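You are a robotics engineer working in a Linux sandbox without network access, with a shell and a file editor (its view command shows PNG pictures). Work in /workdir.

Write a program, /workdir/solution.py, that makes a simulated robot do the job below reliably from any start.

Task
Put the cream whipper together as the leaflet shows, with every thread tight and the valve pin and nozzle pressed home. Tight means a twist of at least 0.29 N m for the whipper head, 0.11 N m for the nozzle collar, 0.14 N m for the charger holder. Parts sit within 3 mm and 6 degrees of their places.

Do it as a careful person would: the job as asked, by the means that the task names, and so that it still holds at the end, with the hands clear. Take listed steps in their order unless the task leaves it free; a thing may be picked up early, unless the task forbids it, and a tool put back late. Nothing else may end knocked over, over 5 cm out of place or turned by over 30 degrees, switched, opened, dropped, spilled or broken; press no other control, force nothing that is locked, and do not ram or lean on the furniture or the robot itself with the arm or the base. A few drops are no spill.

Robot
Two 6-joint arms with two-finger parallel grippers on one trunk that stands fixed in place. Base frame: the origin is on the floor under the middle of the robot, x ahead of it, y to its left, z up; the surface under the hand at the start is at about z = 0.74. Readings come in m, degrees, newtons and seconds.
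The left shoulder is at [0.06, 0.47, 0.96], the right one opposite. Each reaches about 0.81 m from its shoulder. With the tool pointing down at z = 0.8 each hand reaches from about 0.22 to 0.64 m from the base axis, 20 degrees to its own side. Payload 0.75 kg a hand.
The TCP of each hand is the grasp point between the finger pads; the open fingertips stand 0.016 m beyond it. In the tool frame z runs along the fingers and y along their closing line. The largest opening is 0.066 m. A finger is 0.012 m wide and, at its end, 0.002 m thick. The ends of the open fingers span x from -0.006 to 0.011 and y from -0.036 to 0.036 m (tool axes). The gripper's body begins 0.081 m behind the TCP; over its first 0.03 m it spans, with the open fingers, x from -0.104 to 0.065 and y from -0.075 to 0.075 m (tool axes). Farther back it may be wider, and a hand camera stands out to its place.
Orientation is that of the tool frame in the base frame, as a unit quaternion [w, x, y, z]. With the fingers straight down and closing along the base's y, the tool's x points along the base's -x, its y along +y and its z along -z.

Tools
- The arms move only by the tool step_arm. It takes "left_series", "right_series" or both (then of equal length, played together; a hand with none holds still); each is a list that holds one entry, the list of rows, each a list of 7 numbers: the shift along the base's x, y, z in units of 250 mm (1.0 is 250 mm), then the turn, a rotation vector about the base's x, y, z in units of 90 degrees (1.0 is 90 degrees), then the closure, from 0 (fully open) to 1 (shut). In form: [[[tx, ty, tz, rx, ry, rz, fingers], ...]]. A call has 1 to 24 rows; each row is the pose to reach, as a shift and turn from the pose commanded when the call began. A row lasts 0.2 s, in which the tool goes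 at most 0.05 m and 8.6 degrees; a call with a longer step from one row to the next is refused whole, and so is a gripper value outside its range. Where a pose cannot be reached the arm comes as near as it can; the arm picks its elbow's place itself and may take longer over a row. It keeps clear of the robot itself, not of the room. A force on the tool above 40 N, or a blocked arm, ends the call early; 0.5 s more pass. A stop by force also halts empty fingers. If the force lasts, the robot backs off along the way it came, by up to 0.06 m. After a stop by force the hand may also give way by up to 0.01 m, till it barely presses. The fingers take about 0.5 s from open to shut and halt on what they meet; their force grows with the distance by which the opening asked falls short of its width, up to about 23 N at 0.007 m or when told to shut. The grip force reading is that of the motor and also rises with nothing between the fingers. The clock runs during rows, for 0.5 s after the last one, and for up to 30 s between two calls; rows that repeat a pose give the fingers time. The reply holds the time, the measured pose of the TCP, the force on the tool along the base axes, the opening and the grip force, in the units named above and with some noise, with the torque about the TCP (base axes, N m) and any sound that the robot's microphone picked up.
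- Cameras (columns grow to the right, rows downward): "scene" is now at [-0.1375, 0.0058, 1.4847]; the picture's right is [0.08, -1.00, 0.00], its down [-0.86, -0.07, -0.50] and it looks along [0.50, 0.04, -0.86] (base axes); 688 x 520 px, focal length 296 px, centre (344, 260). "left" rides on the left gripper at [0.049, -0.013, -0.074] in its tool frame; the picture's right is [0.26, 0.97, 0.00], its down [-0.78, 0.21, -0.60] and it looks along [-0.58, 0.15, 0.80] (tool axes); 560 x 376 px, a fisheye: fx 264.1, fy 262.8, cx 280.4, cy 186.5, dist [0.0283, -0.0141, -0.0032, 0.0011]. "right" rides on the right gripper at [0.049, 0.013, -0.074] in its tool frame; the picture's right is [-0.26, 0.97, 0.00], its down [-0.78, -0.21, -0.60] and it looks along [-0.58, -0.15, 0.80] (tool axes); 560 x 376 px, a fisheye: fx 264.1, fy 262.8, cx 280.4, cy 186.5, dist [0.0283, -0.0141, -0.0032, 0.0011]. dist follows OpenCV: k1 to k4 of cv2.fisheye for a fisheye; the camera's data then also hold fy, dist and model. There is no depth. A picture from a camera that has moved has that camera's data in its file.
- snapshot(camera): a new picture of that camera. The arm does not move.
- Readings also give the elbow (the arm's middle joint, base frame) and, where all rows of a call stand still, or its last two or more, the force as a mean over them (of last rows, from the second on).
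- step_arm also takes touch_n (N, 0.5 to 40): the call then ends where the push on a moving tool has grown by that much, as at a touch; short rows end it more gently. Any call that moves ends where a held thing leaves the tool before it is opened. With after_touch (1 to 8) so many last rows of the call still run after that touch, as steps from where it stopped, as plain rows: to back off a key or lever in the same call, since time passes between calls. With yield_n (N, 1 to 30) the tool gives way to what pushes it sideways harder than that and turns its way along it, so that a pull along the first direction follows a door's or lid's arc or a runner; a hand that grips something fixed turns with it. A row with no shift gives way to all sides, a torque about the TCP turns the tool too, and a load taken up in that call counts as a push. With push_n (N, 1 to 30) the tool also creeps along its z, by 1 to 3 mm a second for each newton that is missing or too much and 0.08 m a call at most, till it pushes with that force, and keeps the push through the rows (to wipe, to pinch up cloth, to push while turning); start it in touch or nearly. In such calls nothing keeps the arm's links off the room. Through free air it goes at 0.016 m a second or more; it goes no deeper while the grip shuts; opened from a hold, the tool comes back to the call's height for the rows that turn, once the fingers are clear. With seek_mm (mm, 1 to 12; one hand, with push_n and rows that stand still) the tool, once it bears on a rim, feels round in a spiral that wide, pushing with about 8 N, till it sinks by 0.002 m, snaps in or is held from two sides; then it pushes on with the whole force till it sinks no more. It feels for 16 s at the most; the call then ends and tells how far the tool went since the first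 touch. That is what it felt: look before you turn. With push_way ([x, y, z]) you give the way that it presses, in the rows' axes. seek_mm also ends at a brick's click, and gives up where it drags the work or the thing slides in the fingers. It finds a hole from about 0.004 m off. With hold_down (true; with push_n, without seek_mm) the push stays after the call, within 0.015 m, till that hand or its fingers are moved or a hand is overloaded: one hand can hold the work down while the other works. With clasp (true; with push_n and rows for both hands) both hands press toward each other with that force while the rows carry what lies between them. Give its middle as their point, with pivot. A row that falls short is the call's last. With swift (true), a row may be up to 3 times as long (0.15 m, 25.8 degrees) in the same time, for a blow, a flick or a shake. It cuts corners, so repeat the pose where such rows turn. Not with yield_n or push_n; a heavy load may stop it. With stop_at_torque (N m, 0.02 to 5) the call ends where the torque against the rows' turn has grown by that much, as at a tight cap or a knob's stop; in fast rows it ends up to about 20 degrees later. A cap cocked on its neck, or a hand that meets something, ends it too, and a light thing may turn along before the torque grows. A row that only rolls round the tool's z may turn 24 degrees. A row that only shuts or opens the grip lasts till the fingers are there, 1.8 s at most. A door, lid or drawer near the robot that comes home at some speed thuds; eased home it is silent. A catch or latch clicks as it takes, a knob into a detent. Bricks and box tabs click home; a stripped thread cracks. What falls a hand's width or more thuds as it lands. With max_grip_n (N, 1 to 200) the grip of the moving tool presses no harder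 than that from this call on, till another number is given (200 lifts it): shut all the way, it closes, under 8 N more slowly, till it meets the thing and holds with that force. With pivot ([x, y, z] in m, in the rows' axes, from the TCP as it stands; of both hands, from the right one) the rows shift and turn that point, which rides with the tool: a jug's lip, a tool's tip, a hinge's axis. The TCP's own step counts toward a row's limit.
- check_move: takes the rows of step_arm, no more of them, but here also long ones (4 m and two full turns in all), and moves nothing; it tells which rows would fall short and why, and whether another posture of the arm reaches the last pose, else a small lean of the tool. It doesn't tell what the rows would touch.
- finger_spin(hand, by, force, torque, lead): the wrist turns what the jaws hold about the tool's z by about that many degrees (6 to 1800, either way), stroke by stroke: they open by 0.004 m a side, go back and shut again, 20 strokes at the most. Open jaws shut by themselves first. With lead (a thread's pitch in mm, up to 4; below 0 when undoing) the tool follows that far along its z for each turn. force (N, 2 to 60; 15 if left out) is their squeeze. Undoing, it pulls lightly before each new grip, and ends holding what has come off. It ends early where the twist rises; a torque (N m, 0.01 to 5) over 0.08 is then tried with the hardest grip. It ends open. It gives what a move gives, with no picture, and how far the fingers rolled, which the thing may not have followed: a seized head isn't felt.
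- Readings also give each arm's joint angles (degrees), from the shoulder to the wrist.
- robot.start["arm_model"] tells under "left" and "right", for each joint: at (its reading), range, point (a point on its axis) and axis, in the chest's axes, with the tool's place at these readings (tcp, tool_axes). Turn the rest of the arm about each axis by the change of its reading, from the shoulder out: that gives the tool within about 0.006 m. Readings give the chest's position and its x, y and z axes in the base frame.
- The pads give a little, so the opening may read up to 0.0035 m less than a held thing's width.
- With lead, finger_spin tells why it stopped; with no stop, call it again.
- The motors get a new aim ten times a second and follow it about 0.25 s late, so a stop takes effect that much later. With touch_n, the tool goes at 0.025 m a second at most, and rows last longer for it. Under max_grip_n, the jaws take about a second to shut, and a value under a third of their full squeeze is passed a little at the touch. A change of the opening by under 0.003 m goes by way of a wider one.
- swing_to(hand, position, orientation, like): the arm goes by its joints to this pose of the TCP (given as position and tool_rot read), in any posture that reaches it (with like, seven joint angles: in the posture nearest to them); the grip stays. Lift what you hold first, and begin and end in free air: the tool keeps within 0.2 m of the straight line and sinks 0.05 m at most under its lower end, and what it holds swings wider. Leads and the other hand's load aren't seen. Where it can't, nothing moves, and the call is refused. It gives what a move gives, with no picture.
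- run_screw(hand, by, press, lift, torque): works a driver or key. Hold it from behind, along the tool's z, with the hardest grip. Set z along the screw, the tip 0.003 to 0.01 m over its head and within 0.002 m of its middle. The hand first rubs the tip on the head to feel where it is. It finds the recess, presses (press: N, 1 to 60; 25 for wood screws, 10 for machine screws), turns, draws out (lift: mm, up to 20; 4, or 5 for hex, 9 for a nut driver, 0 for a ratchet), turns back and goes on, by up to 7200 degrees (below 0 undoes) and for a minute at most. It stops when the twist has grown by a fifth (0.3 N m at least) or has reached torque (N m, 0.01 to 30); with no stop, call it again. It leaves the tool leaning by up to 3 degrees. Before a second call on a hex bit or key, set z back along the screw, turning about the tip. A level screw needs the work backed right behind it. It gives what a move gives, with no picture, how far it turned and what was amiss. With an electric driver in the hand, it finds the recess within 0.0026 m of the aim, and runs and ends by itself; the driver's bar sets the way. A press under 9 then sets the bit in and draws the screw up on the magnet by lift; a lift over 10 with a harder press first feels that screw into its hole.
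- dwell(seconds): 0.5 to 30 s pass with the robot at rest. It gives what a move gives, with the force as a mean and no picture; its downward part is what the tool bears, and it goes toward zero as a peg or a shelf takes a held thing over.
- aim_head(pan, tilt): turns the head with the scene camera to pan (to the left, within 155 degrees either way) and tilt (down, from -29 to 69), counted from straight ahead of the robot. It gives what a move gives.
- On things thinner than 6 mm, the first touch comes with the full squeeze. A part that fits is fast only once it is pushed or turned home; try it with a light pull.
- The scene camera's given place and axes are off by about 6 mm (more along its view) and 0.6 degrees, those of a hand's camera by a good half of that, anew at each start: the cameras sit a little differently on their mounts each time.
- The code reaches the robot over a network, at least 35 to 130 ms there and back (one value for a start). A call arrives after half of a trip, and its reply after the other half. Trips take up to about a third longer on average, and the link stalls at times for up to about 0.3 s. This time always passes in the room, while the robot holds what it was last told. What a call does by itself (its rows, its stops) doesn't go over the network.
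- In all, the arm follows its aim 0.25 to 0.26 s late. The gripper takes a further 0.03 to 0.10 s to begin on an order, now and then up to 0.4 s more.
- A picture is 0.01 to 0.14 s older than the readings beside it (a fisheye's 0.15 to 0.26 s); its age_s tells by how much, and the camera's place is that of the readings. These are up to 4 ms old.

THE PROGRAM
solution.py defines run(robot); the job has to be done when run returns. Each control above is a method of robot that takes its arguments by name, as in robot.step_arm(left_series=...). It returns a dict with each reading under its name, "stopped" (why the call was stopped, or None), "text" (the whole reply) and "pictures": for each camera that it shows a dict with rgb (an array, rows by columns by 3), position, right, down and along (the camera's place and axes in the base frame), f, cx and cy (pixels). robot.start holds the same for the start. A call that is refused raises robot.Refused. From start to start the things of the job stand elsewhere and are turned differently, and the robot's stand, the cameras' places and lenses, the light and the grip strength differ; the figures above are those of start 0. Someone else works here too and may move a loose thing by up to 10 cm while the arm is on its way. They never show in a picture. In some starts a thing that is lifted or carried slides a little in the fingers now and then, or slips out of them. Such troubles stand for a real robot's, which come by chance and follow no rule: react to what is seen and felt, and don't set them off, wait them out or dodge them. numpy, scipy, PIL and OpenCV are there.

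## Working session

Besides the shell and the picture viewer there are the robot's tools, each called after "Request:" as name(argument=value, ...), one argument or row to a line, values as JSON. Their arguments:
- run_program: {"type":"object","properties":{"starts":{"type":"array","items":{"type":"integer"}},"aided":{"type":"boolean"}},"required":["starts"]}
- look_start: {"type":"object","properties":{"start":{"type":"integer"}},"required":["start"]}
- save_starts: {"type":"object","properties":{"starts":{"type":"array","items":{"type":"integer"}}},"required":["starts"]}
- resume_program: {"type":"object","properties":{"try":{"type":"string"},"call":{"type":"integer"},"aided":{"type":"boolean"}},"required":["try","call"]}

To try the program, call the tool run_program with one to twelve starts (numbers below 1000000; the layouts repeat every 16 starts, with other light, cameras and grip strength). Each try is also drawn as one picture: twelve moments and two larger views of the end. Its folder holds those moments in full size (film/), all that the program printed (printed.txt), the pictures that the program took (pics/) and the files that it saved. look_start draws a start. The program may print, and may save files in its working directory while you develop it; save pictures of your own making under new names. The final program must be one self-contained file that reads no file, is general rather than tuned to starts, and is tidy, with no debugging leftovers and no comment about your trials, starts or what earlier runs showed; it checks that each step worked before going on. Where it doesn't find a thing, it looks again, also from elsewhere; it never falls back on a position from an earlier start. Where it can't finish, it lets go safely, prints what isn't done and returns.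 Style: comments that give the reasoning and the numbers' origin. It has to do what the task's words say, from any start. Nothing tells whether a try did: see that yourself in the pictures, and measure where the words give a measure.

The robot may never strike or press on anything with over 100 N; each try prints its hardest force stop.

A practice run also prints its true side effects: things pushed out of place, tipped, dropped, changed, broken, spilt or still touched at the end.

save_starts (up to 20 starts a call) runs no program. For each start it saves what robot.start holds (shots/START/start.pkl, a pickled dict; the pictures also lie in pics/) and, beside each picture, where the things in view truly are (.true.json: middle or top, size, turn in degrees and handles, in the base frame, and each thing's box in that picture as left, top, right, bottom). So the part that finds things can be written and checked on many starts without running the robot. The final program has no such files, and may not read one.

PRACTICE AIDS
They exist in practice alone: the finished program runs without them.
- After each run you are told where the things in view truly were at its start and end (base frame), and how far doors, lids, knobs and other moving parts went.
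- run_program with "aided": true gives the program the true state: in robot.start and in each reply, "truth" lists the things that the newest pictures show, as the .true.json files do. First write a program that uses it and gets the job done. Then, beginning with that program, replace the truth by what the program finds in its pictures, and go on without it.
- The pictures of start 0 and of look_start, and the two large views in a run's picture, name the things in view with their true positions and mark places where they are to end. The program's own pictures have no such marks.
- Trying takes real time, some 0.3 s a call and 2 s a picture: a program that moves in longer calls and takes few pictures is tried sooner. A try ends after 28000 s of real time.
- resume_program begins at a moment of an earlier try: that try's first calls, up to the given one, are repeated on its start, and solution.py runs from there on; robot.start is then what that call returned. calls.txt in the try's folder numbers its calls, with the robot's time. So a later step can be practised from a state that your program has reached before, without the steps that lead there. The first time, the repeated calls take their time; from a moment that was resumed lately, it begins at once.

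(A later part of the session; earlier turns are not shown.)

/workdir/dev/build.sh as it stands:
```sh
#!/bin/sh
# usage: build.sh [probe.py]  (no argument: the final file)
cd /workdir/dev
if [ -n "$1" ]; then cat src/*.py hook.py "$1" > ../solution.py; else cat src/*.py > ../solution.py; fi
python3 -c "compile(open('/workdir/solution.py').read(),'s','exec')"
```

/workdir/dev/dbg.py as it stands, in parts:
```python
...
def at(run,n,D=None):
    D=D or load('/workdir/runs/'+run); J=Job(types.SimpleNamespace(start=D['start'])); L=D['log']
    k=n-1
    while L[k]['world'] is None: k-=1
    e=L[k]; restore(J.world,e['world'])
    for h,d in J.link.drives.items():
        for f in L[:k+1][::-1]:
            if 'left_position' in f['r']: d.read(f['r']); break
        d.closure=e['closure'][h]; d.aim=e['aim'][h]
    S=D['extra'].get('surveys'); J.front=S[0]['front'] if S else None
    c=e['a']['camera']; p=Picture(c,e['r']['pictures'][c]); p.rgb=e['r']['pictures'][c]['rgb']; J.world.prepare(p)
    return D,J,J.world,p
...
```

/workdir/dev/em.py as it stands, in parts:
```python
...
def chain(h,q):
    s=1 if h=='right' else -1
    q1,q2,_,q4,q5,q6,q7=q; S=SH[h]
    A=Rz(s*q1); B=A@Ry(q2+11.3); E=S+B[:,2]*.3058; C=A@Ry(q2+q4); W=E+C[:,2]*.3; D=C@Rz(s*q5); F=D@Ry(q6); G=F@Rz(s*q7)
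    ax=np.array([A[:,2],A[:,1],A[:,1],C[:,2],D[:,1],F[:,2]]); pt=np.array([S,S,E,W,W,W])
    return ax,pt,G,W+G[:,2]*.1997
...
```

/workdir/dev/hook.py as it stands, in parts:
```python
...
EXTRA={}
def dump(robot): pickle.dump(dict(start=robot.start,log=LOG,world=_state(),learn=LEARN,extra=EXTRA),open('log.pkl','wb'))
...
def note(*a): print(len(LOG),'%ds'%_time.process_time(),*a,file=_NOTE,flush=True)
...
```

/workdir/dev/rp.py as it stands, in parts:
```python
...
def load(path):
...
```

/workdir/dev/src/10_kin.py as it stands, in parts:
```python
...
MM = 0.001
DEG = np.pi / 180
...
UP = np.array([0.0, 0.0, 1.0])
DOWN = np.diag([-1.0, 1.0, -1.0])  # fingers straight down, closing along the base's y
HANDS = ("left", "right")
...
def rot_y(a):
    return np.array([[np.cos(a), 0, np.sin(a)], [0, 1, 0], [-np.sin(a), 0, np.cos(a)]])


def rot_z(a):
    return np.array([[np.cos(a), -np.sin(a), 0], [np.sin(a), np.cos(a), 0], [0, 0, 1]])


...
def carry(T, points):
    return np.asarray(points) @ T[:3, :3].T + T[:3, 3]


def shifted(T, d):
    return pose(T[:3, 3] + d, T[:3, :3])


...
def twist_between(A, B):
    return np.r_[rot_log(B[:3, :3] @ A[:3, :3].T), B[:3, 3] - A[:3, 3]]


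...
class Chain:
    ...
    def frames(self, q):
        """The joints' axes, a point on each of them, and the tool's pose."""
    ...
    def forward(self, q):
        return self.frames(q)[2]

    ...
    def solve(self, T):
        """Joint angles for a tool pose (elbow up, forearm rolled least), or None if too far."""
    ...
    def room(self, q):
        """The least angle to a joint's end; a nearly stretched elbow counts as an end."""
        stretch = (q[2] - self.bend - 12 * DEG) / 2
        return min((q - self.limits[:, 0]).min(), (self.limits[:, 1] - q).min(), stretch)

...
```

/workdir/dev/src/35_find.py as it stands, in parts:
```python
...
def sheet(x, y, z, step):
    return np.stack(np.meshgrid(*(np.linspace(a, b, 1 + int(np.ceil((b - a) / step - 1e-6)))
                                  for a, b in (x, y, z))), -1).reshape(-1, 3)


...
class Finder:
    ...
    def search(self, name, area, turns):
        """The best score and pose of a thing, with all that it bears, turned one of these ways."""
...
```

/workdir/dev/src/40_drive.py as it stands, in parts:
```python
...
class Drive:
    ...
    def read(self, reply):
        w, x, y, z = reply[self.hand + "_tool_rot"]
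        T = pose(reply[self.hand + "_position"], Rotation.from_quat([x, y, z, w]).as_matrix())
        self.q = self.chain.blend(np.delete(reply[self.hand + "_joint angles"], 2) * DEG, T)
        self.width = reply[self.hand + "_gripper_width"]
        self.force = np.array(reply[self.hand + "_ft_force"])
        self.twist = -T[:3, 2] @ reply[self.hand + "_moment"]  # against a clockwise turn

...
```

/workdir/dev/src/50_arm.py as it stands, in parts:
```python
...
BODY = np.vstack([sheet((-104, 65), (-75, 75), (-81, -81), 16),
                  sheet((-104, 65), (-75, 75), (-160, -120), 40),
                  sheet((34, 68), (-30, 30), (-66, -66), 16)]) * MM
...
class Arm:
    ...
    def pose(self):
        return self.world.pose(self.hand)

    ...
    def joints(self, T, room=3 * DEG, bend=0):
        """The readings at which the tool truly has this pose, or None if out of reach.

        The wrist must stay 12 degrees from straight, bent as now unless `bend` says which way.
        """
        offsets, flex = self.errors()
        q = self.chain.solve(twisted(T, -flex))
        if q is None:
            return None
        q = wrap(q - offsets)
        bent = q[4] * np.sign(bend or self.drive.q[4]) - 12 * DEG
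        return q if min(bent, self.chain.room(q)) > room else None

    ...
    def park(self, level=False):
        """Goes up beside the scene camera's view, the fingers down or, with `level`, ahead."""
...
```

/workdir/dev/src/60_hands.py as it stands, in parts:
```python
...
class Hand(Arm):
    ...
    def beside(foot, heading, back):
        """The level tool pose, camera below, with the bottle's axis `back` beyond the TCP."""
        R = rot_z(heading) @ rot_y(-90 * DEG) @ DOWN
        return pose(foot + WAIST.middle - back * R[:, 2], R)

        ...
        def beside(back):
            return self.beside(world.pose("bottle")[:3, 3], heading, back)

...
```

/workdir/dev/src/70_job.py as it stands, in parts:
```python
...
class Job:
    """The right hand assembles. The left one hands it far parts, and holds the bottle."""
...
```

```bash
cd /workdir/dev; cat > t.py <<'EOF'
exec(open('dbg.py').read())
for s,h in ((32,'right'),(39,'right'),(43,'right'),(44,'right'),(33,'left')):
    D=load('/workdir/runs/025_start%d'%s)
    for k,e in enumerate(D['log']):
        t=e['r'].get('text','')
        if 'out of reach' in t:
            i=t.index('out of reach'); print(s,k+1,t[max(0,i-150):i+260].replace('\n',' '))
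            print('   q',(e['q'][h]/DEG).round(1),'aim',(e['aim'][h]/DEG).round(1),'prev',(D['log'][k-1]['q'][h]/DEG).round(1),'pos',e['r'][h+'_position'],'other',e['r'][HANDS[h=='left']+'_position'],len(e['a'][h+'_series'][0]))
print(Job(types.SimpleNamespace(start=D['start'])).right.chain.limits/DEG)
EOF
python3 t.py
```

```text
32 129 dth: 0.0661 right_grasp_force: 0.0 right_joint angles: [78.6, 24.7, 0.0, 113.7, -77.6, 32.1, -65.3] right_elbow: [0.0964, -0.2961, 1.2077] right hand out of reach, approached as far as the arm can: row 8 (row 8: the arm would meet the robot's body; short by 0.004 m and 1.0 degrees) right joints allow a turn about the tool's z of: [120.0, -40.0] chest position: [0.0001, -0.0, 0.9599] chest axes: [[1.0, 0.0, 
   q [ 78.6  24.7 113.8 -77.5  32.1 -65.3] aim [ 68.9  10.2 112.9 -57.8  44.9 -52.5] prev [ 69.2  10.4 113.  -56.9  45.7 -52.9] pos [0.2552, -0.0263, 0.8415] other [0.2156, 0.4012, 1.0869] 10
39 88 dth: 0.0654 right_grasp_force: 0.0 right_joint angles: [74.1, 26.1, 0.0, 111.6, -78.1, 30.8, -69.2] right_elbow: [0.1145, -0.2928, 1.2037] right hand out of reach, approached as far as the arm can: row 1 (row 1: the arm would meet the robot's body; short by 0.003 m and 1.0 degrees) right joints allow a turn about the tool's z of: [0.0, 0.0] chest position: [0.0001, 0.0, 0.96] chest axes: [[1.0, 0.0, 0.0], [
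   q [ 74.1  26.1 111.6 -78.1  30.8 -69.2] aim [ 74.3  25.9 111.5 -78.3  30.7 -69.2] prev [ 74.1  26.1 111.6 -78.1  30.8 -69.2] pos [0.2897, -0.0288, 0.8401] other [0.2185, 0.3995, 1.0899] 3
39 125 dth: 0.0654 right_grasp_force: 0.0 right_joint angles: [75.1, 25.5, 0.0, 112.1, -80.3, 31.6, -65.1] right_elbow: [0.1036, -0.2925, 1.2041] right hand out of reach, approached as far as the arm can: row 8 (row 8: the arm would meet the robot's body; short by 0.005 m and 1.0 degrees) right joints allow a turn about the tool's z of: [240.0, -110.0] chest position: [0.0001, 0.0, 0.96] chest axes: [[1.0, 0.0, 0.
   q [ 75.1  25.5 112.1 -80.3  31.6 -65.1] aim [ 66.2  11.1 111.  -59.2  44.3 -53.4] prev [ 66.3  11.1 112.  -59.1  44.8 -52.8] pos [0.2847, -0.0258, 0.8459] other [0.2187, 0.3991, 1.0905] 10
43 84 dth: 0.0659 right_grasp_force: 0.1 right_joint angles: [78.1, 37.5, 0.0, 101.0, -69.0, 43.9, 116.4] right_elbow: [0.1068, -0.2471, 1.1605] right hand out of reach, approached as far as the arm can: row 2 (row 2: the arm would meet the robot's body; short by 0.011 m and 0.0 degrees) right joints allow a turn about the tool's z of: [0.0, -20.0] chest position: [0.0002, -0.0, 0.96] chest axes: [[1.0, 0.0, 0.0]
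   q [ 78.1  37.5 101.  -69.   43.9 116.4] aim [ 78.   38.4  99.9 -69.4  43.6 116.6] prev [ 77.9  38.7 100.  -69.2  43.7 116.5] pos [0.2868, -0.0203, 0.796] other [0.2181, 0.401, 1.0863] 5
43 86 dth: 0.0659 right_grasp_force: 0.0 right_joint angles: [78.1, 37.4, 0.0, 101.1, -69.0, 43.9, 116.4] right_elbow: [0.1068, -0.2471, 1.1605] right hand out of reach, approached as far as the arm can: row 1 (row 1: the arm would meet the robot's body; short by 0.01 m and 0.0 degrees) right joints allow a turn about the tool's z of: [0.0, -20.0] chest position: [0.0002, -0.0, 0.96] chest axes: [[1.0, 0.0, 0.0],
   q [ 78.1  37.4 101.1 -69.   43.9 116.4] aim [ 78.1  36.4 100.7 -69.1  44.  116.4] prev [ 78.2  37.5 101.1 -69.   43.9 116.4] pos [0.2867, -0.0206, 0.7965] other [0.218, 0.4011, 1.0863] 17
43 88 dth: 0.0659 right_grasp_force: 0.0 right_joint angles: [78.1, 37.3, 0.0, 101.2, -69.0, 43.9, 116.4] right_elbow: [0.1056, -0.2446, 1.1593] right hand out of reach, approached as far as the arm can: row 1 (row 1: the arm would meet the robot's body; short by 0.01 m and 0.0 degrees) right joints allow a turn about the tool's z of: [0.0, -20.0] chest position: [0.0002, -0.0, 0.96] chest axes: [[1.0, 0.0, 0.0],
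   q [ 78.2  37.3 101.2 -69.   44.  116.5] aim [ 78.1  36.3 100.8 -69.1  44.  116.4] prev [ 78.2  37.4 101.1 -68.9  44.  116.5] pos [0.2864, -0.0208, 0.7972] other [0.2179, 0.4011, 1.0863] 17
44 383 width: 0.066 right_grasp_force: 0.0 right_joint angles: [83.5, 48.6, 0.0, 67.5, -36.7, 89.1, -49.3] right_elbow: [0.0905, -0.2063, 1.1142] right hand out of reach, approached as far as the arm can: row 24 (row 24: the arm would meet the robot's body; short by 0.021 m and 2.0 degrees) right joints allow a turn about the tool's z of: [10.0, -50.0] chest position: [-0.0001, 0.0, 0.9599] chest axes: [[1.0, 0.0,
   q [ 83.5  48.6  67.5 -36.7  89.1 -49.3] aim [ 23.9 -35.  114.4  -0.   99.3   4. ] prev [ 23.9 -34.6 115.3   0.1  99.1   4.2] pos [0.2314, -0.0205, 0.8363] other [0.2159, 0.4019, 1.0872] 24
33 252 er_width: 0.0656 left_grasp_force: 0.0 left_joint angles: [90.7, 33.0, 0.0, 125.7, 48.1, -74.5, -15.2] left_elbow: [0.0596, 0.2529, 1.1795] left hand out of reach, approached as far as the arm can: row 2 (row 2: the arm would meet the robot's body; short by 0.033 m and 1.0 degrees) right_position: [0.3452, -0.1384, 0.9147] right_tool_rot: [-0.033, 0.763, 0.646, -0.013] right_ft_force: [1.1, 1.0, 9.4] right_
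   q [ 90.7  33.  125.6  48.1 -74.5 -15.1] aim [ 91.9  30.  126.1  49.9 -74.7 -15. ] prev [ 91.8  30.3 125.7  50.3 -74.7 -15. ] pos [0.1977, 0.0066, 0.8974] other [0.3452, -0.1384, 0.9147] 7
33 313 per_width: 0.0656 left_grasp_force: 0.1 left_joint angles: [87.2, 46.5, 0.0, 93.9, 49.4, -62.4, -14.9] left_elbow: [0.0716, 0.2137, 1.1264] left hand out of reach, approached as far as the arm can: row 13 (row 13: the arm would meet the robot's body; short by 0.026 m and 3.0 degrees) right_position: [0.3463, -0.1375, 0.913] right_tool_rot: [-0.033, 0.763, 0.646, -0.016] right_ft_force: [-0.7, 0.2, 10.3] rig
   q [ 87.2  46.5  93.8  49.4 -62.4 -14.9] aim [102.6  17.   83.1  52.8 -63.7  -8.4] prev [102.9  17.6  82.4  53.6 -64.5  -8.7] pos [0.2232, -0.1205, 0.8945] other [0.3463, -0.1375, 0.913] 17
33 319 er_width: 0.0656 left_grasp_force: 0.0 left_joint angles: [91.6, 42.8, 0.0, 104.0, 52.2, -69.0, -11.0] left_elbow: [0.0522, 0.2223, 1.1411] left hand out of reach, approached as far as the arm can: row 12 (row 12: the arm would meet the robot's body; short by 0.005 m and 0.0 degrees) right_position: [0.2212, -0.4, 1.0891] right_tool_rot: [-0.003, -0.171, 0.985, 0.003] right_ft_force: [2.1, 0.4, 0.4] right_m
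   q [ 91.5  42.8 103.9  52.2 -69.  -11. ] aim [ 87.2  45.3  93.5  49.3 -62.5 -14.9] prev [ 87.2  46.7  94.   49.3 -62.5 -14.9] pos [0.1925, -0.0806, 0.8917] other [0.2212, -0.4, 1.0891] 17
[[-175.  175.]
 [-104.   70.]
 [   2.  178.]
 [-175.  175.]
 [-105.  126.]
 [-175.  175.]]
```

```bash
cd /workdir/dev; cat > t.py <<'EOF'
exec(open('dbg.py').read())
B=[]
for s,h in ((32,'right'),(39,'right'),(43,'right'),(44,'right'),(33,'left')):
    D=load('/workdir/runs/025_start%d'%s); J=Job(types.SimpleNamespace(start=D['start'])); ch=getattr(J,h).chain
    for k,e in enumerate(D['log']):
        t=e['r'].get('text','')
        if 'out of reach' in t:
            _,j,T=ch.frames(e['q'][h]); P=carry(T,BODY); r=np.hypot(P[:,0],P[:,1]); B.append((h,e['q'][h]))
            print(s,k+1,'wrist',j[3].round(3),'z',T[:3,2].round(2),'x',T[:3,0].round(2),'minx',P[P[:,0].argmin()].round(3),'minr',P[r.argmin()].round(3))
pickle.dump(B,open('bound.pkl','wb'))
print(ch.hand,ch.upper,ch.fore)
EOF
python3 t.py; ls ../runs/025_start43/film | head -20
```

```text
32 129 wrist [ 0.14 -0.1   0.98] z [ 0.6   0.36 -0.71] x [0.62 0.34 0.7 ] minx [ 0.06 -0.06  0.88] minr [ 0.06 -0.06  0.88]
39 88 wrist [ 0.17 -0.1   0.98] z [ 0.62  0.34 -0.71] x [0.61 0.35 0.71] minx [ 0.09 -0.06  0.88] minr [ 0.09 -0.06  0.88]
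39 125 wrist [ 0.16 -0.1   0.98] z [ 0.63  0.36 -0.69] x [0.61 0.32 0.72] minx [ 0.08 -0.05  0.88] minr [ 0.08 -0.05  0.88]
43 84 wrist [ 0.15 -0.05  0.94] z [ 0.69  0.15 -0.7 ] x [-0.68 -0.2  -0.71] minx [0.11 0.01 0.86] minr [0.11 0.01 0.86]
43 86 wrist [ 0.15 -0.05  0.94] z [ 0.69  0.15 -0.7 ] x [-0.68 -0.2  -0.71] minx [0.11 0.01 0.86] minr [0.11 0.01 0.86]
43 88 wrist [ 0.15 -0.05  0.94] z [ 0.69  0.15 -0.7 ] x [-0.68 -0.2  -0.71] minx [0.11 0.01 0.86] minr [0.11 0.01 0.86]
44 383 wrist [0.12 0.06 0.98] z [ 0.55 -0.4  -0.73] x [ 0.57 -0.46  0.69] minx [0.04 0.03 0.88] minr [0.04 0.03 0.88]
33 252 wrist [0.06 0.15 0.9 ] z [ 0.71 -0.71 -0.01] x [-0.02  0.   -1.  ] minx [0.03 0.07 0.83] minr [0.06 0.04 0.83]
33 313 wrist [0.08 0.02 0.89] z [ 0.71 -0.71  0.01] x [-0.16 -0.18 -0.97] minx [ 0.05 -0.07  0.85] minr [ 0.06 -0.06  0.91]
33 319 wrist [0.05 0.06 0.89] z [ 0.72 -0.69  0.01] x [-0.17 -0.19 -0.97] minx [ 0.02 -0.03  0.85] minr [ 0.03 -0.02  0.91]
0.19972596225829028 0.30585676386177885 0.2999801493432524
00_0s.png
01_8s.png
02_33s.png
03_44s.png
04_68s.png
05_79s.png
06_132s.png
07_149s.png
08_180s.png
09_201s.png
10_243s.png
11_265s.png
```

View /workdir/runs/025_start33/film.png

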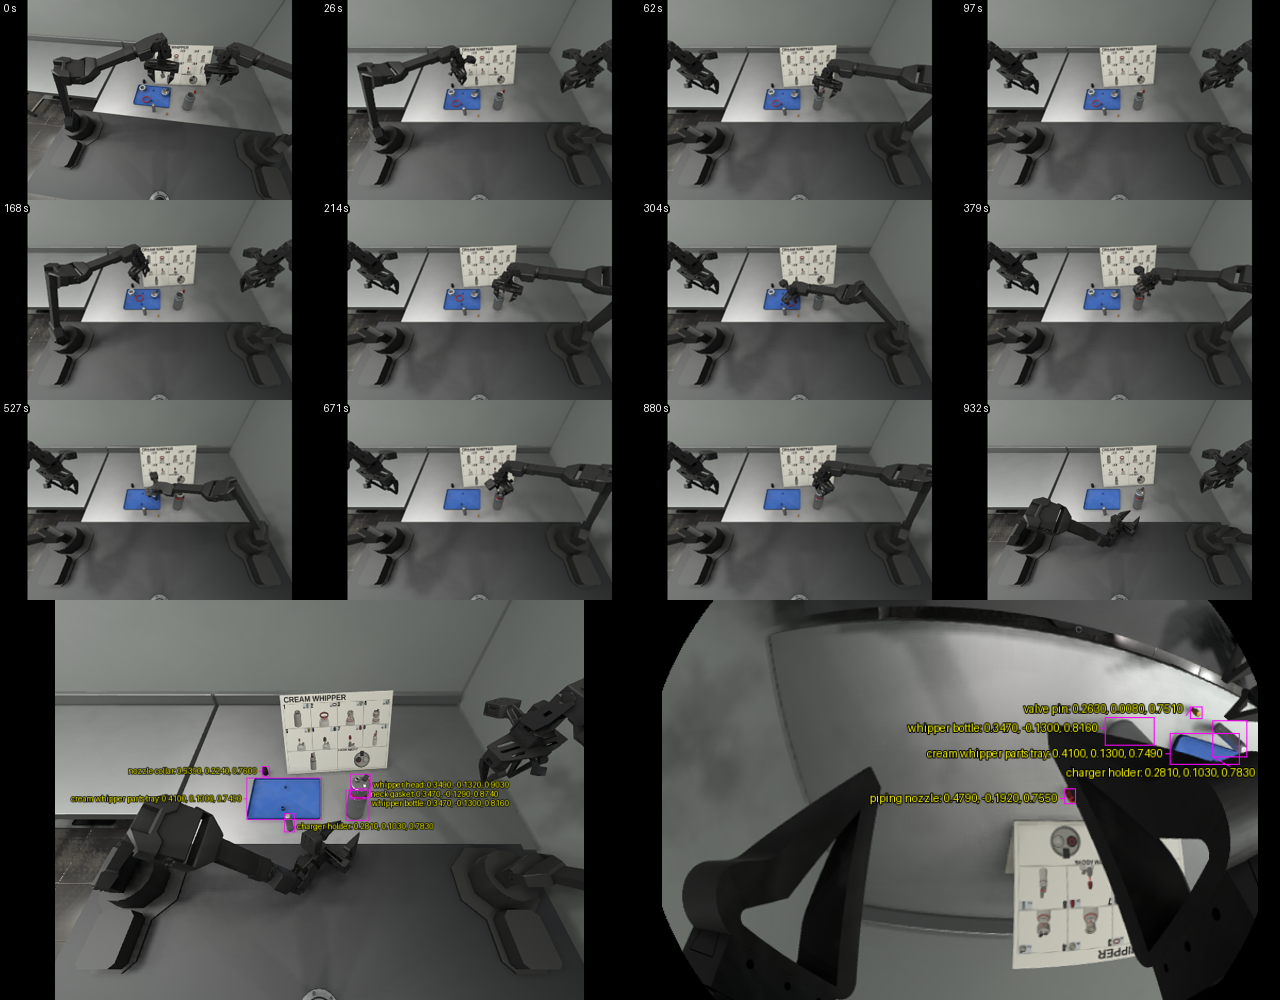

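```bash
cd /workdir/dev; cat > e2.py <<'EOF'
def main(robot):
    J=Job(robot); J.left.park(); J.right.park(); out=[]; EXTRA['probe']=out
    def probe(h,p,R,zs):
        d=J.link.drives[h]; now=d.chain.forward(d.aim)
        Ts=[pose([p[0],p[1],z],R) for z in zs]
        rows=[np.r_[t[3:]/.25,t[:3]/(90*DEG),0].tolist() for t in (twist_between(now,T) for T in Ts)]
        try: r=robot.check_move(**{h+'_series':[rows]}); t=r['text']
        except robot.Refused as e: t='REF '+str(e)
        out.append((h,Ts,t))
    zs=[1.05]+list(np.arange(.94,.715,-.01))
    for y in (0,-.15):
        for x in (.1,.14,.16,.18,.2,.22,.24): probe('right',(x,y),DOWN,zs)
    for lean in (30,45):
        for yaw in (0,90,180):
            for x in (.2,.24,.27,.3,.33,.36):
                probe('right',(x,-.02),rot_z(20*DEG)@rot_y(-lean*DEG)@rot_z(yaw*DEG)@DOWN,zs)
    J.left.park(level=True)
    for head in (-45,-65,-85):
        for x in (.18,.22,.26,.29,.32,.35):
            probe('left',(x,-.1),Hand.beside(np.zeros(3),head*DEG,0)[:3,:3],zs)
    note(out[0][2])
EOF
./build.sh e2.py
```

```text
(no output)
```

Request:
run_program(
  starts=[1,2],
)

```text
start 1: the program ran to its end; ended at 16 s after 71 calls; force stops 0; side effects: none; picture: runs/026_start1/film.png
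truly, at the start (base frame, m): whipper bottle middle [0.341, -0.13, 0.816], turned 74.0 degrees; neck gasket middle [0.368, 0.174, 0.748], turned 97.0 degrees; neck sieve middle [0.458, 0.22, 0.76], turned -56.0 degrees; whipper head middle [0.441, 0.036, 0.766], turned -134.0 degrees; valve pin middle [0.263, 0.008, 0.751], turned 65.0 degrees; nozzle collar middle [0.539, 0.224, 0.76], turned -19.0 degrees; piping nozzle middle [0.479, -0.192, 0.755], turned -83.0 degrees; charger holder middle [0.281, 0.103, 0.783], turned 51.0 degrees; cream whipper parts tray middle [0.41, 0.13, 0.749], turned -90.0 degrees; cream whipper leaflet middle [0.645, -0.07, 0.873], turned -85.0 degrees
truly, at the end (base frame, m): whipper bottle middle [0.341, -0.13, 0.816], turned 74.0 degrees; neck gasket middle [0.368, 0.174, 0.748], turned 97.0 degrees; neck sieve middle [0.458, 0.22, 0.76], turned -56.0 degrees; whipper head middle [0.441, 0.036, 0.766], turned -134.0 degrees; valve pin middle [0.263, 0.008, 0.751], turned 65.0 degrees; nozzle collar middle [0.539, 0.224, 0.76], turned -19.0 degrees; piping nozzle middle [0.479, -0.192, 0.755], turned -83.0 degrees; charger holder middle [0.281, 0.103, 0.783], turned 51.0 degrees

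start 2: the program ran to its end; ended at 13 s after 71 calls; force stops 0; side effects: none; picture: runs/026_start2/film.png
truly, at the start (base frame, m): whipper bottle middle [0.453, -0.29, 0.816], turned -126.0 degrees; neck gasket middle [0.42, 0.11, 0.748], turned -90.0 degrees; neck sieve middle [0.518, 0.109, 0.76], turned -111.0 degrees; whipper head middle [0.521, -0.178, 0.762], turned -94.0 degrees; valve pin middle [0.295, 0.031, 0.751], turned -149.0 degrees; nozzle collar middle [0.299, 0.077, 0.76], turned 152.0 degrees; piping nozzle middle [0.328, -0.25, 0.755], turned -131.0 degrees; charger holder middle [0.439, -0.166, 0.783], turned -174.0 degrees; cream whipper parts tray middle [0.46, 0.03, 0.749], turned -90.0 degrees
truly, at the end (base frame, m): whipper bottle middle [0.453, -0.29, 0.816], turned -126.0 degrees; neck gasket middle [0.42, 0.11, 0.748], turned -90.0 degrees; neck sieve middle [0.518, 0.109, 0.76], turned -111.0 degrees; whipper head middle [0.521, -0.178, 0.762], turned -94.0 degrees; valve pin middle [0.295, 0.031, 0.751], turned -149.0 degrees; nozzle collar middle [0.299, 0.077, 0.76], turned 152.0 degrees; piping nozzle middle [0.328, -0.25, 0.755], turned -131.0 degrees; charger holder middle [0.439, -0.166, 0.783], turned -174.0 degrees
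```

```bash
cd /workdir/dev; cut -c1-1800 ../runs/026_start1/notes.txt | head -20
```

```text
3 2s right hand would fall short: row 11, 12, 13, 14, 15, 16, 17, 18, 19, 20, 21, 22, 23, 24 (row 11: the arm would meet the robot's body; short by 0.004 m and 0.0 degrees; no clear posture reaches the last pose from here)
```

```bash
cd /workdir/dev; cat > t.py <<'EOF'
exec(open('dbg.py').read())
import re
Ds=[pickle.load(open('/workdir/runs/026_start%d/log.pkl'%s,'rb')) for s in (1,2)]
for A,B in zip(*(D['extra']['probe'] for D in Ds)):
    o=[]
    for h,Ts,t in (A,B):
        m=re.search(r'\(row (\d+): ([^;]*); short by ([\d.]+) m',t)
        if m:
            T=Ts[int(m[1])-1]; z=T[2,3]+float(m[3]); o.append('%.3f %s'%(z,m[2][-8:]))
        else: o.append(t[-24:]); z=None
    T=Ts[0]; s=''
    if z:
        P=carry(pose([*T[:2,3],z],T[:3,:3]),BODY); k=P[:,2].argmin(); low=P[P[:,2]<P[k,2]+.002]; s='low x %.3f..%.3f z %.3f'%(low[:,0].min(),low[:,0].max(),P[k,2])
    print(h[0],T[:2,3],'z',T[:3,2].round(2),'x',T[:3,0].round(1),o,s)
EOF
python3 t.py
```

```text
r [0.1 0. ] z [ 0.  0. -1.] x [-1.  0.  0.] ["0.854 t's body", "0.853 t's body"] low x 0.032..0.066 z 0.919
r [0.14 0.  ] z [ 0.  0. -1.] x [-1.  0.  0.] ["0.854 t's body", "0.853 t's body"] low x 0.072..0.106 z 0.919
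r [0.16 0.  ] z [ 0.  0. -1.] x [-1.  0.  0.] ["0.854 t's body", "0.853 t's body"] low x 0.092..0.126 z 0.919
r [0.18 0.  ] z [ 0.  0. -1.] x [-1.  0.  0.] ["0.854 t's body", "0.853 t's body"] low x 0.112..0.146 z 0.919
r [0.2 0. ] z [ 0.  0. -1.] x [-1.  0.  0.] ["0.795 t's body", "0.795 t's body"] low x 0.132..0.166 z 0.861
r [0.22 0.  ] z [ 0.  0. -1.] x [-1.  0.  0.] ["0.766 t's body", "0.766 t's body"] low x 0.152..0.186 z 0.832
r [0.24 0.  ] z [ 0.  0. -1.] x [-1.  0.  0.] ["0.757 t's body", "0.756 t's body"] low x 0.172..0.206 z 0.822
r [ 0.1  -0.15] z [ 0.  0. -1.] x [-1.  0.  0.] ["0.853 t's body", "0.853 t's body"] low x 0.032..0.066 z 0.919
r [ 0.14 -0.15] z [ 0.  0. -1.] x [-1.  0.  0.] ["0.853 t's body", "0.853 t's body"] low x 0.072..0.106 z 0.919
r [ 0.16 -0.15] z [ 0.  0. -1.] x [-1.  0.  0.] ["0.853 t's body", "0.853 t's body"] low x 0.092..0.126 z 0.919
r [ 0.18 -0.15] z [ 0.  0. -1.] x [-1.  0.  0.] ["0.853 t's body", "0.853 t's body"] low x 0.112..0.146 z 0.919
r [ 0.2  -0.15] z [ 0.  0. -1.] x [-1.  0.  0.] ["0.796 t's body", "0.796 t's body"] low x 0.132..0.166 z 0.862
r [ 0.22 -0.15] z [ 0.  0. -1.] x [-1.  0.  0.] ["0.766 t's body", "0.766 t's body"] low x 0.152..0.186 z 0.832
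r [ 0.24 -0.15] z [ 0.  0. -1.] x [-1.  0.  0.] ["0.757 t's body", "0.756 t's body"] low x 0.172..0.206 z 0.822
r [ 0.2  -0.02] z [ 0.47  0.17 -0.87] x [-0.8 -0.3 -0.5] ["0.843 t's body", "0.843 t's body"] low x 0.103..0.124 z 0.866
r [ 0.24 -0.02] z [ 0.47  0.17 -0.87] x [-0.8 -0.3 -0.5] ["0.811 t's body", "0.810 t's body"] low x 0.143..0.164 z 0.833
r [ 0.27 -0.02] z [ 0.47  0.17 -0.87] x [-0.8 -0.3 -0.5] ["0.798 t's body", "0.797 t's body"] low x 0.173..0.194 z 0.820
r [ 0.3  -0.02] z [ 0.47  0.17 -0.87] x [-0.8 -0.3 -0.5] ['every row is in reach', 'every row is in reach'] 
r [ 0.33 -0.02] z [ 0.47  0.17 -0.87] x [-0.8 -0.3 -0.5] ['every row is in reach', 'every row is in reach'] 
r [ 0.36 -0.02] z [ 0.47  0.17 -0.87] x [-0.8 -0.3 -0.5] ['every row is in reach', 'every row is in reach'] 
r [ 0.2  -0.02] z [ 0.47  0.17 -0.87] x [ 0.3 -0.9 -0. ] ["0.866 t's body", "0.866 t's body"] low x 0.065..0.123 z 0.899
r [ 0.24 -0.02] z [ 0.47  0.17 -0.87] x [ 0.3 -0.9 -0. ] ["0.838 t's body", "0.839 t's body"] low x 0.105..0.163 z 0.872
r [ 0.27 -0.02] z [ 0.47  0.17 -0.87] x [ 0.3 -0.9 -0. ] ["0.812 t's body", "0.812 t's body"] low x 0.135..0.193 z 0.845
r [ 0.3  -0.02] z [ 0.47  0.17 -0.87] x [ 0.3 -0.9 -0. ] ['every row is in reach', 'every row is in reach'] 
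r [ 0.33 -0.02] z [ 0.47  0.17 -0.87] x [ 0.3 -0.9 -0. ] ['every row is in reach', 'every row is in reach'] 
r [ 0.36 -0.02] z [ 0.47  0.17 -0.87] x [ 0.3 -0.9 -0. ] ['every row is in reach', 'every row is in reach'] 
r [ 0.2  -0.02] z [ 0.47  0.17 -0.87] x [0.8 0.3 0.5] ['1.172 houlder)', '1.172 houlder)'] low x 0.052..0.103 z 1.190
r [ 0.24 -0.02] z [ 0.47  0.17 -0.87] x [0.8 0.3 0.5] ['1.163 houlder)', '1.163 houlder)'] low x 0.092..0.143 z 1.181
r [ 0.27 -0.02] z [ 0.47  0.17 -0.87] x [0.8 0.3 0.5] ['1.157 houlder)', '1.157 houlder)'] low x 0.122..0.173 z 1.175
r [ 0.3  -0.02] z [ 0.47  0.17 -0.87] x [0.8 0.3 0.5] ['1.152 houlder)', '1.153 houlder)'] low x 0.152..0.203 z 1.171
r [ 0.33 -0.02] z [ 0.47  0.17 -0.87] x [0.8 0.3 0.5] ['1.148 houlder)', '1.149 houlder)'] low x 0.182..0.233 z 1.167
r [ 0.36 -0.02] z [ 0.47  0.17 -0.87] x [0.8 0.3 0.5] ['1.145 houlder)', '1.145 houlder)'] low x 0.212..0.263 z 1.163
r [ 0.2  -0.02] z [ 0.66  0.24 -0.71] x [-0.7 -0.2 -0.7] ["0.844 t's body", "0.844 t's body"] low x 0.101..0.121 z 0.843
r [ 0.24 -0.02] z [ 0.66  0.24 -0.71] x [-0.7 -0.2 -0.7] ["0.827 t's body", "0.826 t's body"] low x 0.141..0.161 z 0.825
r [ 0.27 -0.02] z [ 0.66  0.24 -0.71] x [-0.7 -0.2 -0.7] ["0.825 t's body", "0.825 t's body"] low x 0.171..0.191 z 0.824
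r [ 0.3  -0.02] z [ 0.66  0.24 -0.71] x [-0.7 -0.2 -0.7] ["0.765 t's body", "0.765 t's body"] low x 0.201..0.221 z 0.764
r [ 0.33 -0.02] z [ 0.66  0.24 -0.71] x [-0.7 -0.2 -0.7] ['every row is in reach', 'every row is in reach'] 
r [ 0.36 -0.02] z [ 0.66  0.24 -0.71] x [-0.7 -0.2 -0.7] ['every row is in reach', 'every row is in reach'] 
r [ 0.2  -0.02] z [ 0.66  0.24 -0.71] x [ 0.3 -0.9 -0. ] ["0.869 t's body", "0.869 t's body"] low x 0.061..0.119 z 0.873
r [ 0.24 -0.02] z [ 0.66  0.24 -0.71] x [ 0.3 -0.9 -0. ] ["0.854 t's body", "0.854 t's body"] low x 0.101..0.159 z 0.858
r [ 0.27 -0.02] z [ 0.66  0.24 -0.71] x [ 0.3 -0.9 -0. ] ["0.838 t's body", "0.838 t's body"] low x 0.131..0.189 z 0.842
r [ 0.3  -0.02] z [ 0.66  0.24 -0.71] x [ 0.3 -0.9 -0. ] ["0.775 t's body", "0.779 t's body"] low x 0.161..0.219 z 0.783
r [ 0.33 -0.02] z [ 0.66  0.24 -0.71] x [ 0.3 -0.9 -0. ] ['every row is in reach', 'every row is in reach'] 
r [ 0.36 -0.02] z [ 0.66  0.24 -0.71] x [ 0.3 -0.9 -0. ] ['every row is in reach', 'every row is in reach'] 
r [ 0.2  -0.02] z [ 0.66  0.24 -0.71] x [0.7 0.2 0.7] ['1.179 houlder)', '1.179 houlder)'] low x 0.051..0.103 z 1.163
r [ 0.24 -0.02] z [ 0.66  0.24 -0.71] x [0.7 0.2 0.7] ['1.170 houlder)', '1.171 houlder)'] low x 0.091..0.143 z 1.155
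r [ 0.27 -0.02] z [ 0.66  0.24 -0.71] x [0.7 0.2 0.7] ['1.165 houlder)', '1.165 houlder)'] low x 0.121..0.173 z 1.149
r [ 0.3  -0.02] z [ 0.66  0.24 -0.71] x [0.7 0.2 0.7] ['1.159 houlder)', '1.160 houlder)'] low x 0.151..0.203 z 1.144
r [ 0.33 -0.02] z [ 0.66  0.24 -0.71] x [0.7 0.2 0.7] ['1.155 houlder)', '1.155 houlder)'] low x 0.181..0.233 z 1.139
r [ 0.36 -0.02] z [ 0.66  0.24 -0.71] x [0.7 0.2 0.7] ['1.151 houlder)', '1.152 houlder)'] low x 0.211..0.263 z 1.136
l [ 0.18 -0.1 ] z [ 0.71 -0.71 -0.  ] x [-0.  0. -1.] ["0.899 t's body", "0.898 t's body"] low x 0.112..0.155 z 0.830
l [ 0.22 -0.1 ] z [ 0.71 -0.71 -0.  ] x [-0.  0. -1.] ["0.899 t's body", "0.898 t's body"] low x 0.152..0.195 z 0.830
l [ 0.26 -0.1 ] z [ 0.71 -0.71 -0.  ] x [-0.  0. -1.] ["0.864 t's body", "0.879 t's body"] low x 0.192..0.235 z 0.811
l [ 0.29 -0.1 ] z [ 0.71 -0.71 -0.  ] x [-0.  0. -1.] ["0.860 t's body", "0.860 t's body"] low x 0.222..0.265 z 0.792
l [ 0.32 -0.1 ] z [ 0.71 -0.71 -0.  ] x [-0.  0. -1.] ["0.857 t's body", "0.857 t's body"] low x 0.252..0.295 z 0.789
l [ 0.35 -0.1 ] z [ 0.71 -0.71 -0.  ] x [-0.  0. -1.] ["0.828 t's body", "0.834 t's body"] low x 0.282..0.325 z 0.766
l [ 0.18 -0.1 ] z [ 0.42 -0.91 -0.  ] x [-0.  0. -1.] ["0.899 t's body", "0.898 t's body"] low x 0.125..0.179 z 0.830
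l [ 0.22 -0.1 ] z [ 0.42 -0.91 -0.  ] x [-0.  0. -1.] ["0.899 t's body", "0.898 t's body"] low x 0.165..0.219 z 0.830
l [ 0.26 -0.1 ] z [ 0.42 -0.91 -0.  ] x [-0.  0. -1.] ["0.857 t's body", "0.857 t's body"] low x 0.205..0.259 z 0.789
l [ 0.29 -0.1 ] z [ 0.42 -0.91 -0.  ] x [-0.  0. -1.] ["0.846 t's body", "0.850 t's body"] low x 0.235..0.289 z 0.782
l [ 0.32 -0.1 ] z [ 0.42 -0.91 -0.  ] x [-0.  0. -1.] ["0.794 t's body", "0.795 t's body"] low x 0.265..0.319 z 0.727
l [ 0.35 -0.1 ] z [ 0.42 -0.91 -0.  ] x [-0.  0. -1.] ['0.738 houlder)', '0.737 houlder)'] low x 0.295..0.349 z 0.669
l [ 0.18 -0.1 ] z [ 0.09 -1.   -0.  ] x [-0.  0. -1.] ["0.899 t's body", "0.898 t's body"] low x 0.144..0.204 z 0.830
l [ 0.22 -0.1 ] z [ 0.09 -1.   -0.  ] x [-0.  0. -1.] ["0.861 t's body", "0.860 t's body"] low x 0.184..0.244 z 0.792
l [ 0.26 -0.1 ] z [ 0.09 -1.   -0.  ] x [-0.  0. -1.] ["0.850 t's body", "0.850 t's body"] low x 0.224..0.284 z 0.782
l [ 0.29 -0.1 ] z [ 0.09 -1.   -0.  ] x [-0.  0. -1.] ['0.732 houlder)', '0.732 houlder)'] low x 0.254..0.314 z 0.664
l [ 0.32 -0.1 ] z [ 0.09 -1.   -0.  ] x [-0.  0. -1.] ['0.739 houlder)', '0.739 houlder)'] low x 0.284..0.344 z 0.671
l [ 0.35 -0.1 ] z [ 0.09 -1.   -0.  ] x [-0.  0. -1.] ['0.749 houlder)', '0.749 houlder)'] low x 0.314..0.374 z 0.681
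```

```bash
cd /workdir/dev; cat > e2.py <<'EOF'
def main(robot):
    J=Job(robot); J.left.park(); J.right.park(); out=[]; EXTRA['probe']=out
    def probe(h,p,R,z0):
        d=J.link.drives[h]; now=d.chain.forward(d.aim)
        Ts=[pose([p[0],p[1],z],R) for z in z0-np.arange(20)*.012]
        q=d.chain.solve(Ts[0])
        if q is None or d.chain.room(q)<0: return
        Ts=[d.chain.forward(a) for a in np.linspace(d.aim,q,6)[1:-1]]+Ts
        rows=[np.r_[t[3:]/.25,t[:3]/(90*DEG),0].tolist() for t in (twist_between(now,T) for T in Ts)]
        try: r=robot.check_move(**{h+'_series':[rows]}); t=r['text']
        except robot.Refused as e: t='REF '+str(e)
        out.append((h,Ts,t))
    for roll in range(0,360,45):
        for x in np.arange(.2,.305,.012): probe('right',(x,-.12),rot_z(roll*DEG)@DOWN,.88)
        for x in np.arange(.24,.38,.014): probe('right',(x,-.1),rot_y(-45*DEG)@rot_z(roll*DEG)@DOWN,.92)
    J.right.park(level=True)
    for roll in range(0,360,45):
        for x in np.arange(.17,.305,.012): probe('right',(x,.1),rot_z(90*DEG)@rot_y(-90*DEG)@rot_z(roll*DEG)@DOWN,.96)
EOF
./build.sh e2.py
```

```text
(no output)
```

Request:
run_program(
  starts=[1],
)

```text
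start 1: the program ran to its end; ended at 33 s after 251 calls; force stops 0; side effects: none; picture: runs/027_start1/film.png
truly, at the start (base frame, m): whipper bottle middle [0.341, -0.13, 0.816], turned 74.0 degrees; neck gasket middle [0.368, 0.174, 0.748], turned 97.0 degrees; neck sieve middle [0.458, 0.22, 0.76], turned -56.0 degrees; whipper head middle [0.441, 0.036, 0.766], turned -134.0 degrees; valve pin middle [0.263, 0.008, 0.751], turned 65.0 degrees; nozzle collar middle [0.539, 0.224, 0.76], turned -19.0 degrees; piping nozzle middle [0.479, -0.192, 0.755], turned -83.0 degrees; charger holder middle [0.281, 0.103, 0.783], turned 51.0 degrees; cream whipper parts tray middle [0.41, 0.13, 0.749], turned -90.0 degrees; cream whipper leaflet middle [0.645, -0.07, 0.873], turned -85.0 degrees
truly, at the end (base frame, m): whipper bottle middle [0.341, -0.13, 0.816], turned 74.0 degrees; neck gasket middle [0.368, 0.174, 0.748], turned 97.0 degrees; neck sieve middle [0.458, 0.22, 0.76], turned -56.0 degrees; whipper head middle [0.441, 0.036, 0.766], turned -134.0 degrees; valve pin middle [0.263, 0.008, 0.751], turned 65.0 degrees; nozzle collar middle [0.539, 0.224, 0.76], turned -19.0 degrees; piping nozzle middle [0.479, -0.192, 0.755], turned -83.0 degrees; charger holder middle [0.281, 0.103, 0.783], turned 51.0 degrees
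```

```bash
cd /workdir/dev; cat > t.py <<'EOF'
exec(open('dbg.py').read())
import re,collections
G=sheet((-120,120),(-120,120),(-230,20),5)*MM; full=np.ones(len(G),bool); cnt=collections.Counter(); OKP=[]
for run in ('026_start1','027_start1'):
  for h,Ts,t in pickle.load(open('/workdir/runs/%s/log.pkl'%run,'rb'))['extra']['probe']:
    m=re.search(r'\(row (\d+): ([^;]*); short by ([\d.]+) m',t)
    if m:
        k=int(m[1])-1; cnt[m[2][-30:]]+=1
        if k<(5 if run[2]=='7' else 1): cnt['early']+=1; continue
        T=shifted(Ts[k],UP*min(float(m[3]),.012)) if 'body' in m[2] else Ts[k-1]
        if 'body' in m[2]: OKP.append((h,T))
    elif 'every row' in t: T=Ts[-1]
    else: cnt[t[:40]]+=1; continue
    P=carry(T,G*[1,1 if h=='right' else -1,1]); full&=~((P[:,0]<.19)&(P[:,2]<.833))
print(cnt); pickle.dump(OKP,open('okp.pkl','wb'))
F=G[full]/MM
for z in range(20,-231,-10):
    L=F[abs(F[:,2]-z)<1]
    if not len(L): continue
    print('z',z,'x',L[:,0].min(),L[:,0].max(),'| y by x:',' '.join('%d:%d..%d'%(x,L[abs(L[:,0]-x)<1,1].min(),L[abs(L[:,0]-x)<1,1].max()) for x in (-100,-80,-60,-45,-30,-15,0,15,30,45,60) if (abs(L[:,0]-x)<1).any()))
EOF
python3 t.py
```

```text
Counter({"rm would meet the robot's body": 189, 'its end (1 is at the shoulder)': 58, 'early': 41})
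z 10 x -10.0 10.0 | y by x: 0:-30..30
z 0 x -10.0 10.0 | y by x: 0:-30..30
z -10 x -10.0 10.0 | y by x: 0:-45..45
z -20 x -10.0 10.0 | y by x: 0:-45..45
z -30 x -10.0 10.0 | y by x: 0:-45..45
z -40 x -20.0 20.0 | y by x: -15:-55..55 0:-55..55 15:-55..55
z -50 x -20.0 20.0 | y by x: -15:-55..55 0:-55..55 15:-55..55
z -60 x -20.0 20.0 | y by x: -15:-55..55 0:-55..55 15:-55..55
z -70 x -20.0 45.0 | y by x: -15:-55..65 0:-55..70 15:-55..55 30:5..15 45:5..15
z -80 x -30.0 55.0 | y by x: -30:-25..20 -15:-60..65 0:-60..65 15:-60..55 30:5..15 45:5..15
z -90 x -90.0 50.0 | y by x: -80:-15..0 -60:-15..20 -45:-15..20 -30:-25..20 -15:-60..65 0:-60..70 15:-60..55 30:5..15 45:5..5
z -100 x -105.0 30.0 | y by x: -100:-15..15 -80:-15..15 -60:-15..20 -45:-15..20 -30:-25..20 -15:-60..55 0:-60..65 15:-55..55 30:5..15
z -110 x -105.0 30.0 | y by x: -100:-15..15 -80:-15..15 -60:-15..20 -45:-15..20 -30:-25..20 -15:-60..45 0:-60..55 15:-50..40 30:5..15
z -120 x -105.0 25.0 | y by x: -100:-15..20 -80:-15..15 -60:-15..20 -45:-15..20 -30:-25..20 -15:-60..35 0:-60..40 15:-60..25
z -130 x -95.0 30.0 | y by x: -80:-15..15 -60:-15..20 -45:-15..20 -30:-25..20 -15:-60..35 0:-60..35 15:-60..30 30:5..10
z -140 x -85.0 25.0 | y by x: -80:-15..15 -60:-15..20 -45:-15..20 -30:-25..20 -15:-60..35 0:-60..35 15:-60..35
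z -150 x -75.0 25.0 | y by x: -60:-15..20 -45:-15..20 -30:-25..20 -15:-60..35 0:-60..35 15:-60..35
z -160 x -65.0 25.0 | y by x: -60:-15..5 -45:-15..20 -30:-25..20 -15:-60..30 0:-60..30 15:-60..25
z -170 x -55.0 25.0 | y by x: -45:-15..10 -30:-25..20 -15:-60..30 0:-60..35 15:-60..30
z -180 x -45.0 25.0 | y by x: -45:-15..-5 -30:-25..10 -15:-60..20 0:-60..25 15:-60..25
z -190 x -35.0 20.0 | y by x: -30:-25..0 -15:-60..15 0:-60..20 15:-60..15
z -200 x -25.0 25.0 | y by x: -15:-60..25 0:-60..25 15:-60..15
z -210 x -15.0 15.0 | y by x: -15:-60..10 0:-60..15 15:-60..10
z -220 x -20.0 20.0 | y by x: -15:-60..10 0:-60..5 15:-60..5
z -230 x -30.0 25.0 | y by x: -30:-25..10 -15:-60..25 0:-60..-5 15:-60..-5
```

```bash
cd /workdir/runs; cut -c1-200 025_start38/notes.txt | awk '$1>=30' | grep -vE "search|^[0-9]+ [0-9]+s    (tray|leaflet|bottle|head|pin|collar|nozzle|holder) est" | sed -n '1,200p' | awk '($1>=50 && $1<=66)||($1>=155)'
```

```text
53 82s   look l lef 1.00 hol 0.93 tra 0.98
53 82s   choose True [0.79] gasket est[315   9 742] t0 true[312   4 744] t0 y109
54 82s relocated gasket est[315   9 742] t0 true[312   4 744] t0 y109
54 82s take right gasket [105.   0.]
56 83s   look r rig 1.00 hea 0.80 col 0.90 sie 0.75 noz 0.87 hol 1.00 tra 0.94
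56 83s   choose False [0.75] gasket est[314   8 742] t0 true[312   4 744] t0 y109
56 86s   choose True [0.76 0.76 0.75] gasket est[315   7 742] t0 true[312   4 744] t0 y109
59 87s   look r rig 1.00 *gas 0.83 hea 0.75 col 0.81 noz 0.87 tra 0.94
65 87s TROUBLE the gasket is not in the grip @ mount fetch take feel
157 108s   lowered left -0.5 F [ 0.3 -0.8  2.5]
162 108s   look l lef 1.00 tra 0.97
162 108s   choose True [0.89 0.53] sieve est[308   9 754] t0 true[307   7 756] t0 y108
163 109s relocated sieve est[308   9 754] t0 true[307   7 756] t0 y108
163 109s take right sieve [150.   0.]
165 110s   look r rig 1.00 hea 0.82 col 0.80 noz 0.84 hol 0.95 tra 0.96
165 110s   choose True [0.94 0.46] sieve est[308   9 755] t0 true[307   7 756] t0 y108
168 110s   look r *sie 0.94 hea 0.79 col 0.89 noz 0.81 hol 1.00 tra 0.98
174 110s   taken w 45.3 miss [0.7 0.2 4.1]
176 111s   look r *sie 0.91 hea 0.82 col 0.82 noz 0.83 hol 0.96 tra 0.98
176 111s   lifted [ 0.6 -0.1 44.9] axis [-0.  0. -1.]
177 111s HEARD thud
177 111s STOP stopped in row 6 (right hand): the held thing left the tool; the commanded pose is now the measured one
177 111s TROUBLE the right arm was stopped: stopped in row 6 (right hand): the held thing left the tool; the commanded pose is now the measured one @ mount insert bring travel check
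183 112s survey
211 194s    gasket est[ 338 -120  873] t0 true[ 336 -121  874] t0 y100
211 194s    sieve est[285  43 762] t90 true[282  42 762] t81 y165
211 194s ===== sieve
211 194s relocate sieve
211 194s take left sieve [  0. -45.]
213 194s   look l lef 0.99
213 194s   choose True [0.81 0.52] sieve est[283  43 761] t81 true[282  42 762] t81 y165
216 195s   look l *sie 0.89
221 195s   taken w 45.2 miss [-0.3  0.4 -0.4]
222 195s STOP stopped in row 4 (left hand): the held thing left the tool; the commanded pose is now the measured one
222 195s TROUBLE the left arm was stopped: stopped in row 4 (left hand): the held thing left the tool; the commanded pose is now the measured one @ mount fetch relocate lift line check
```

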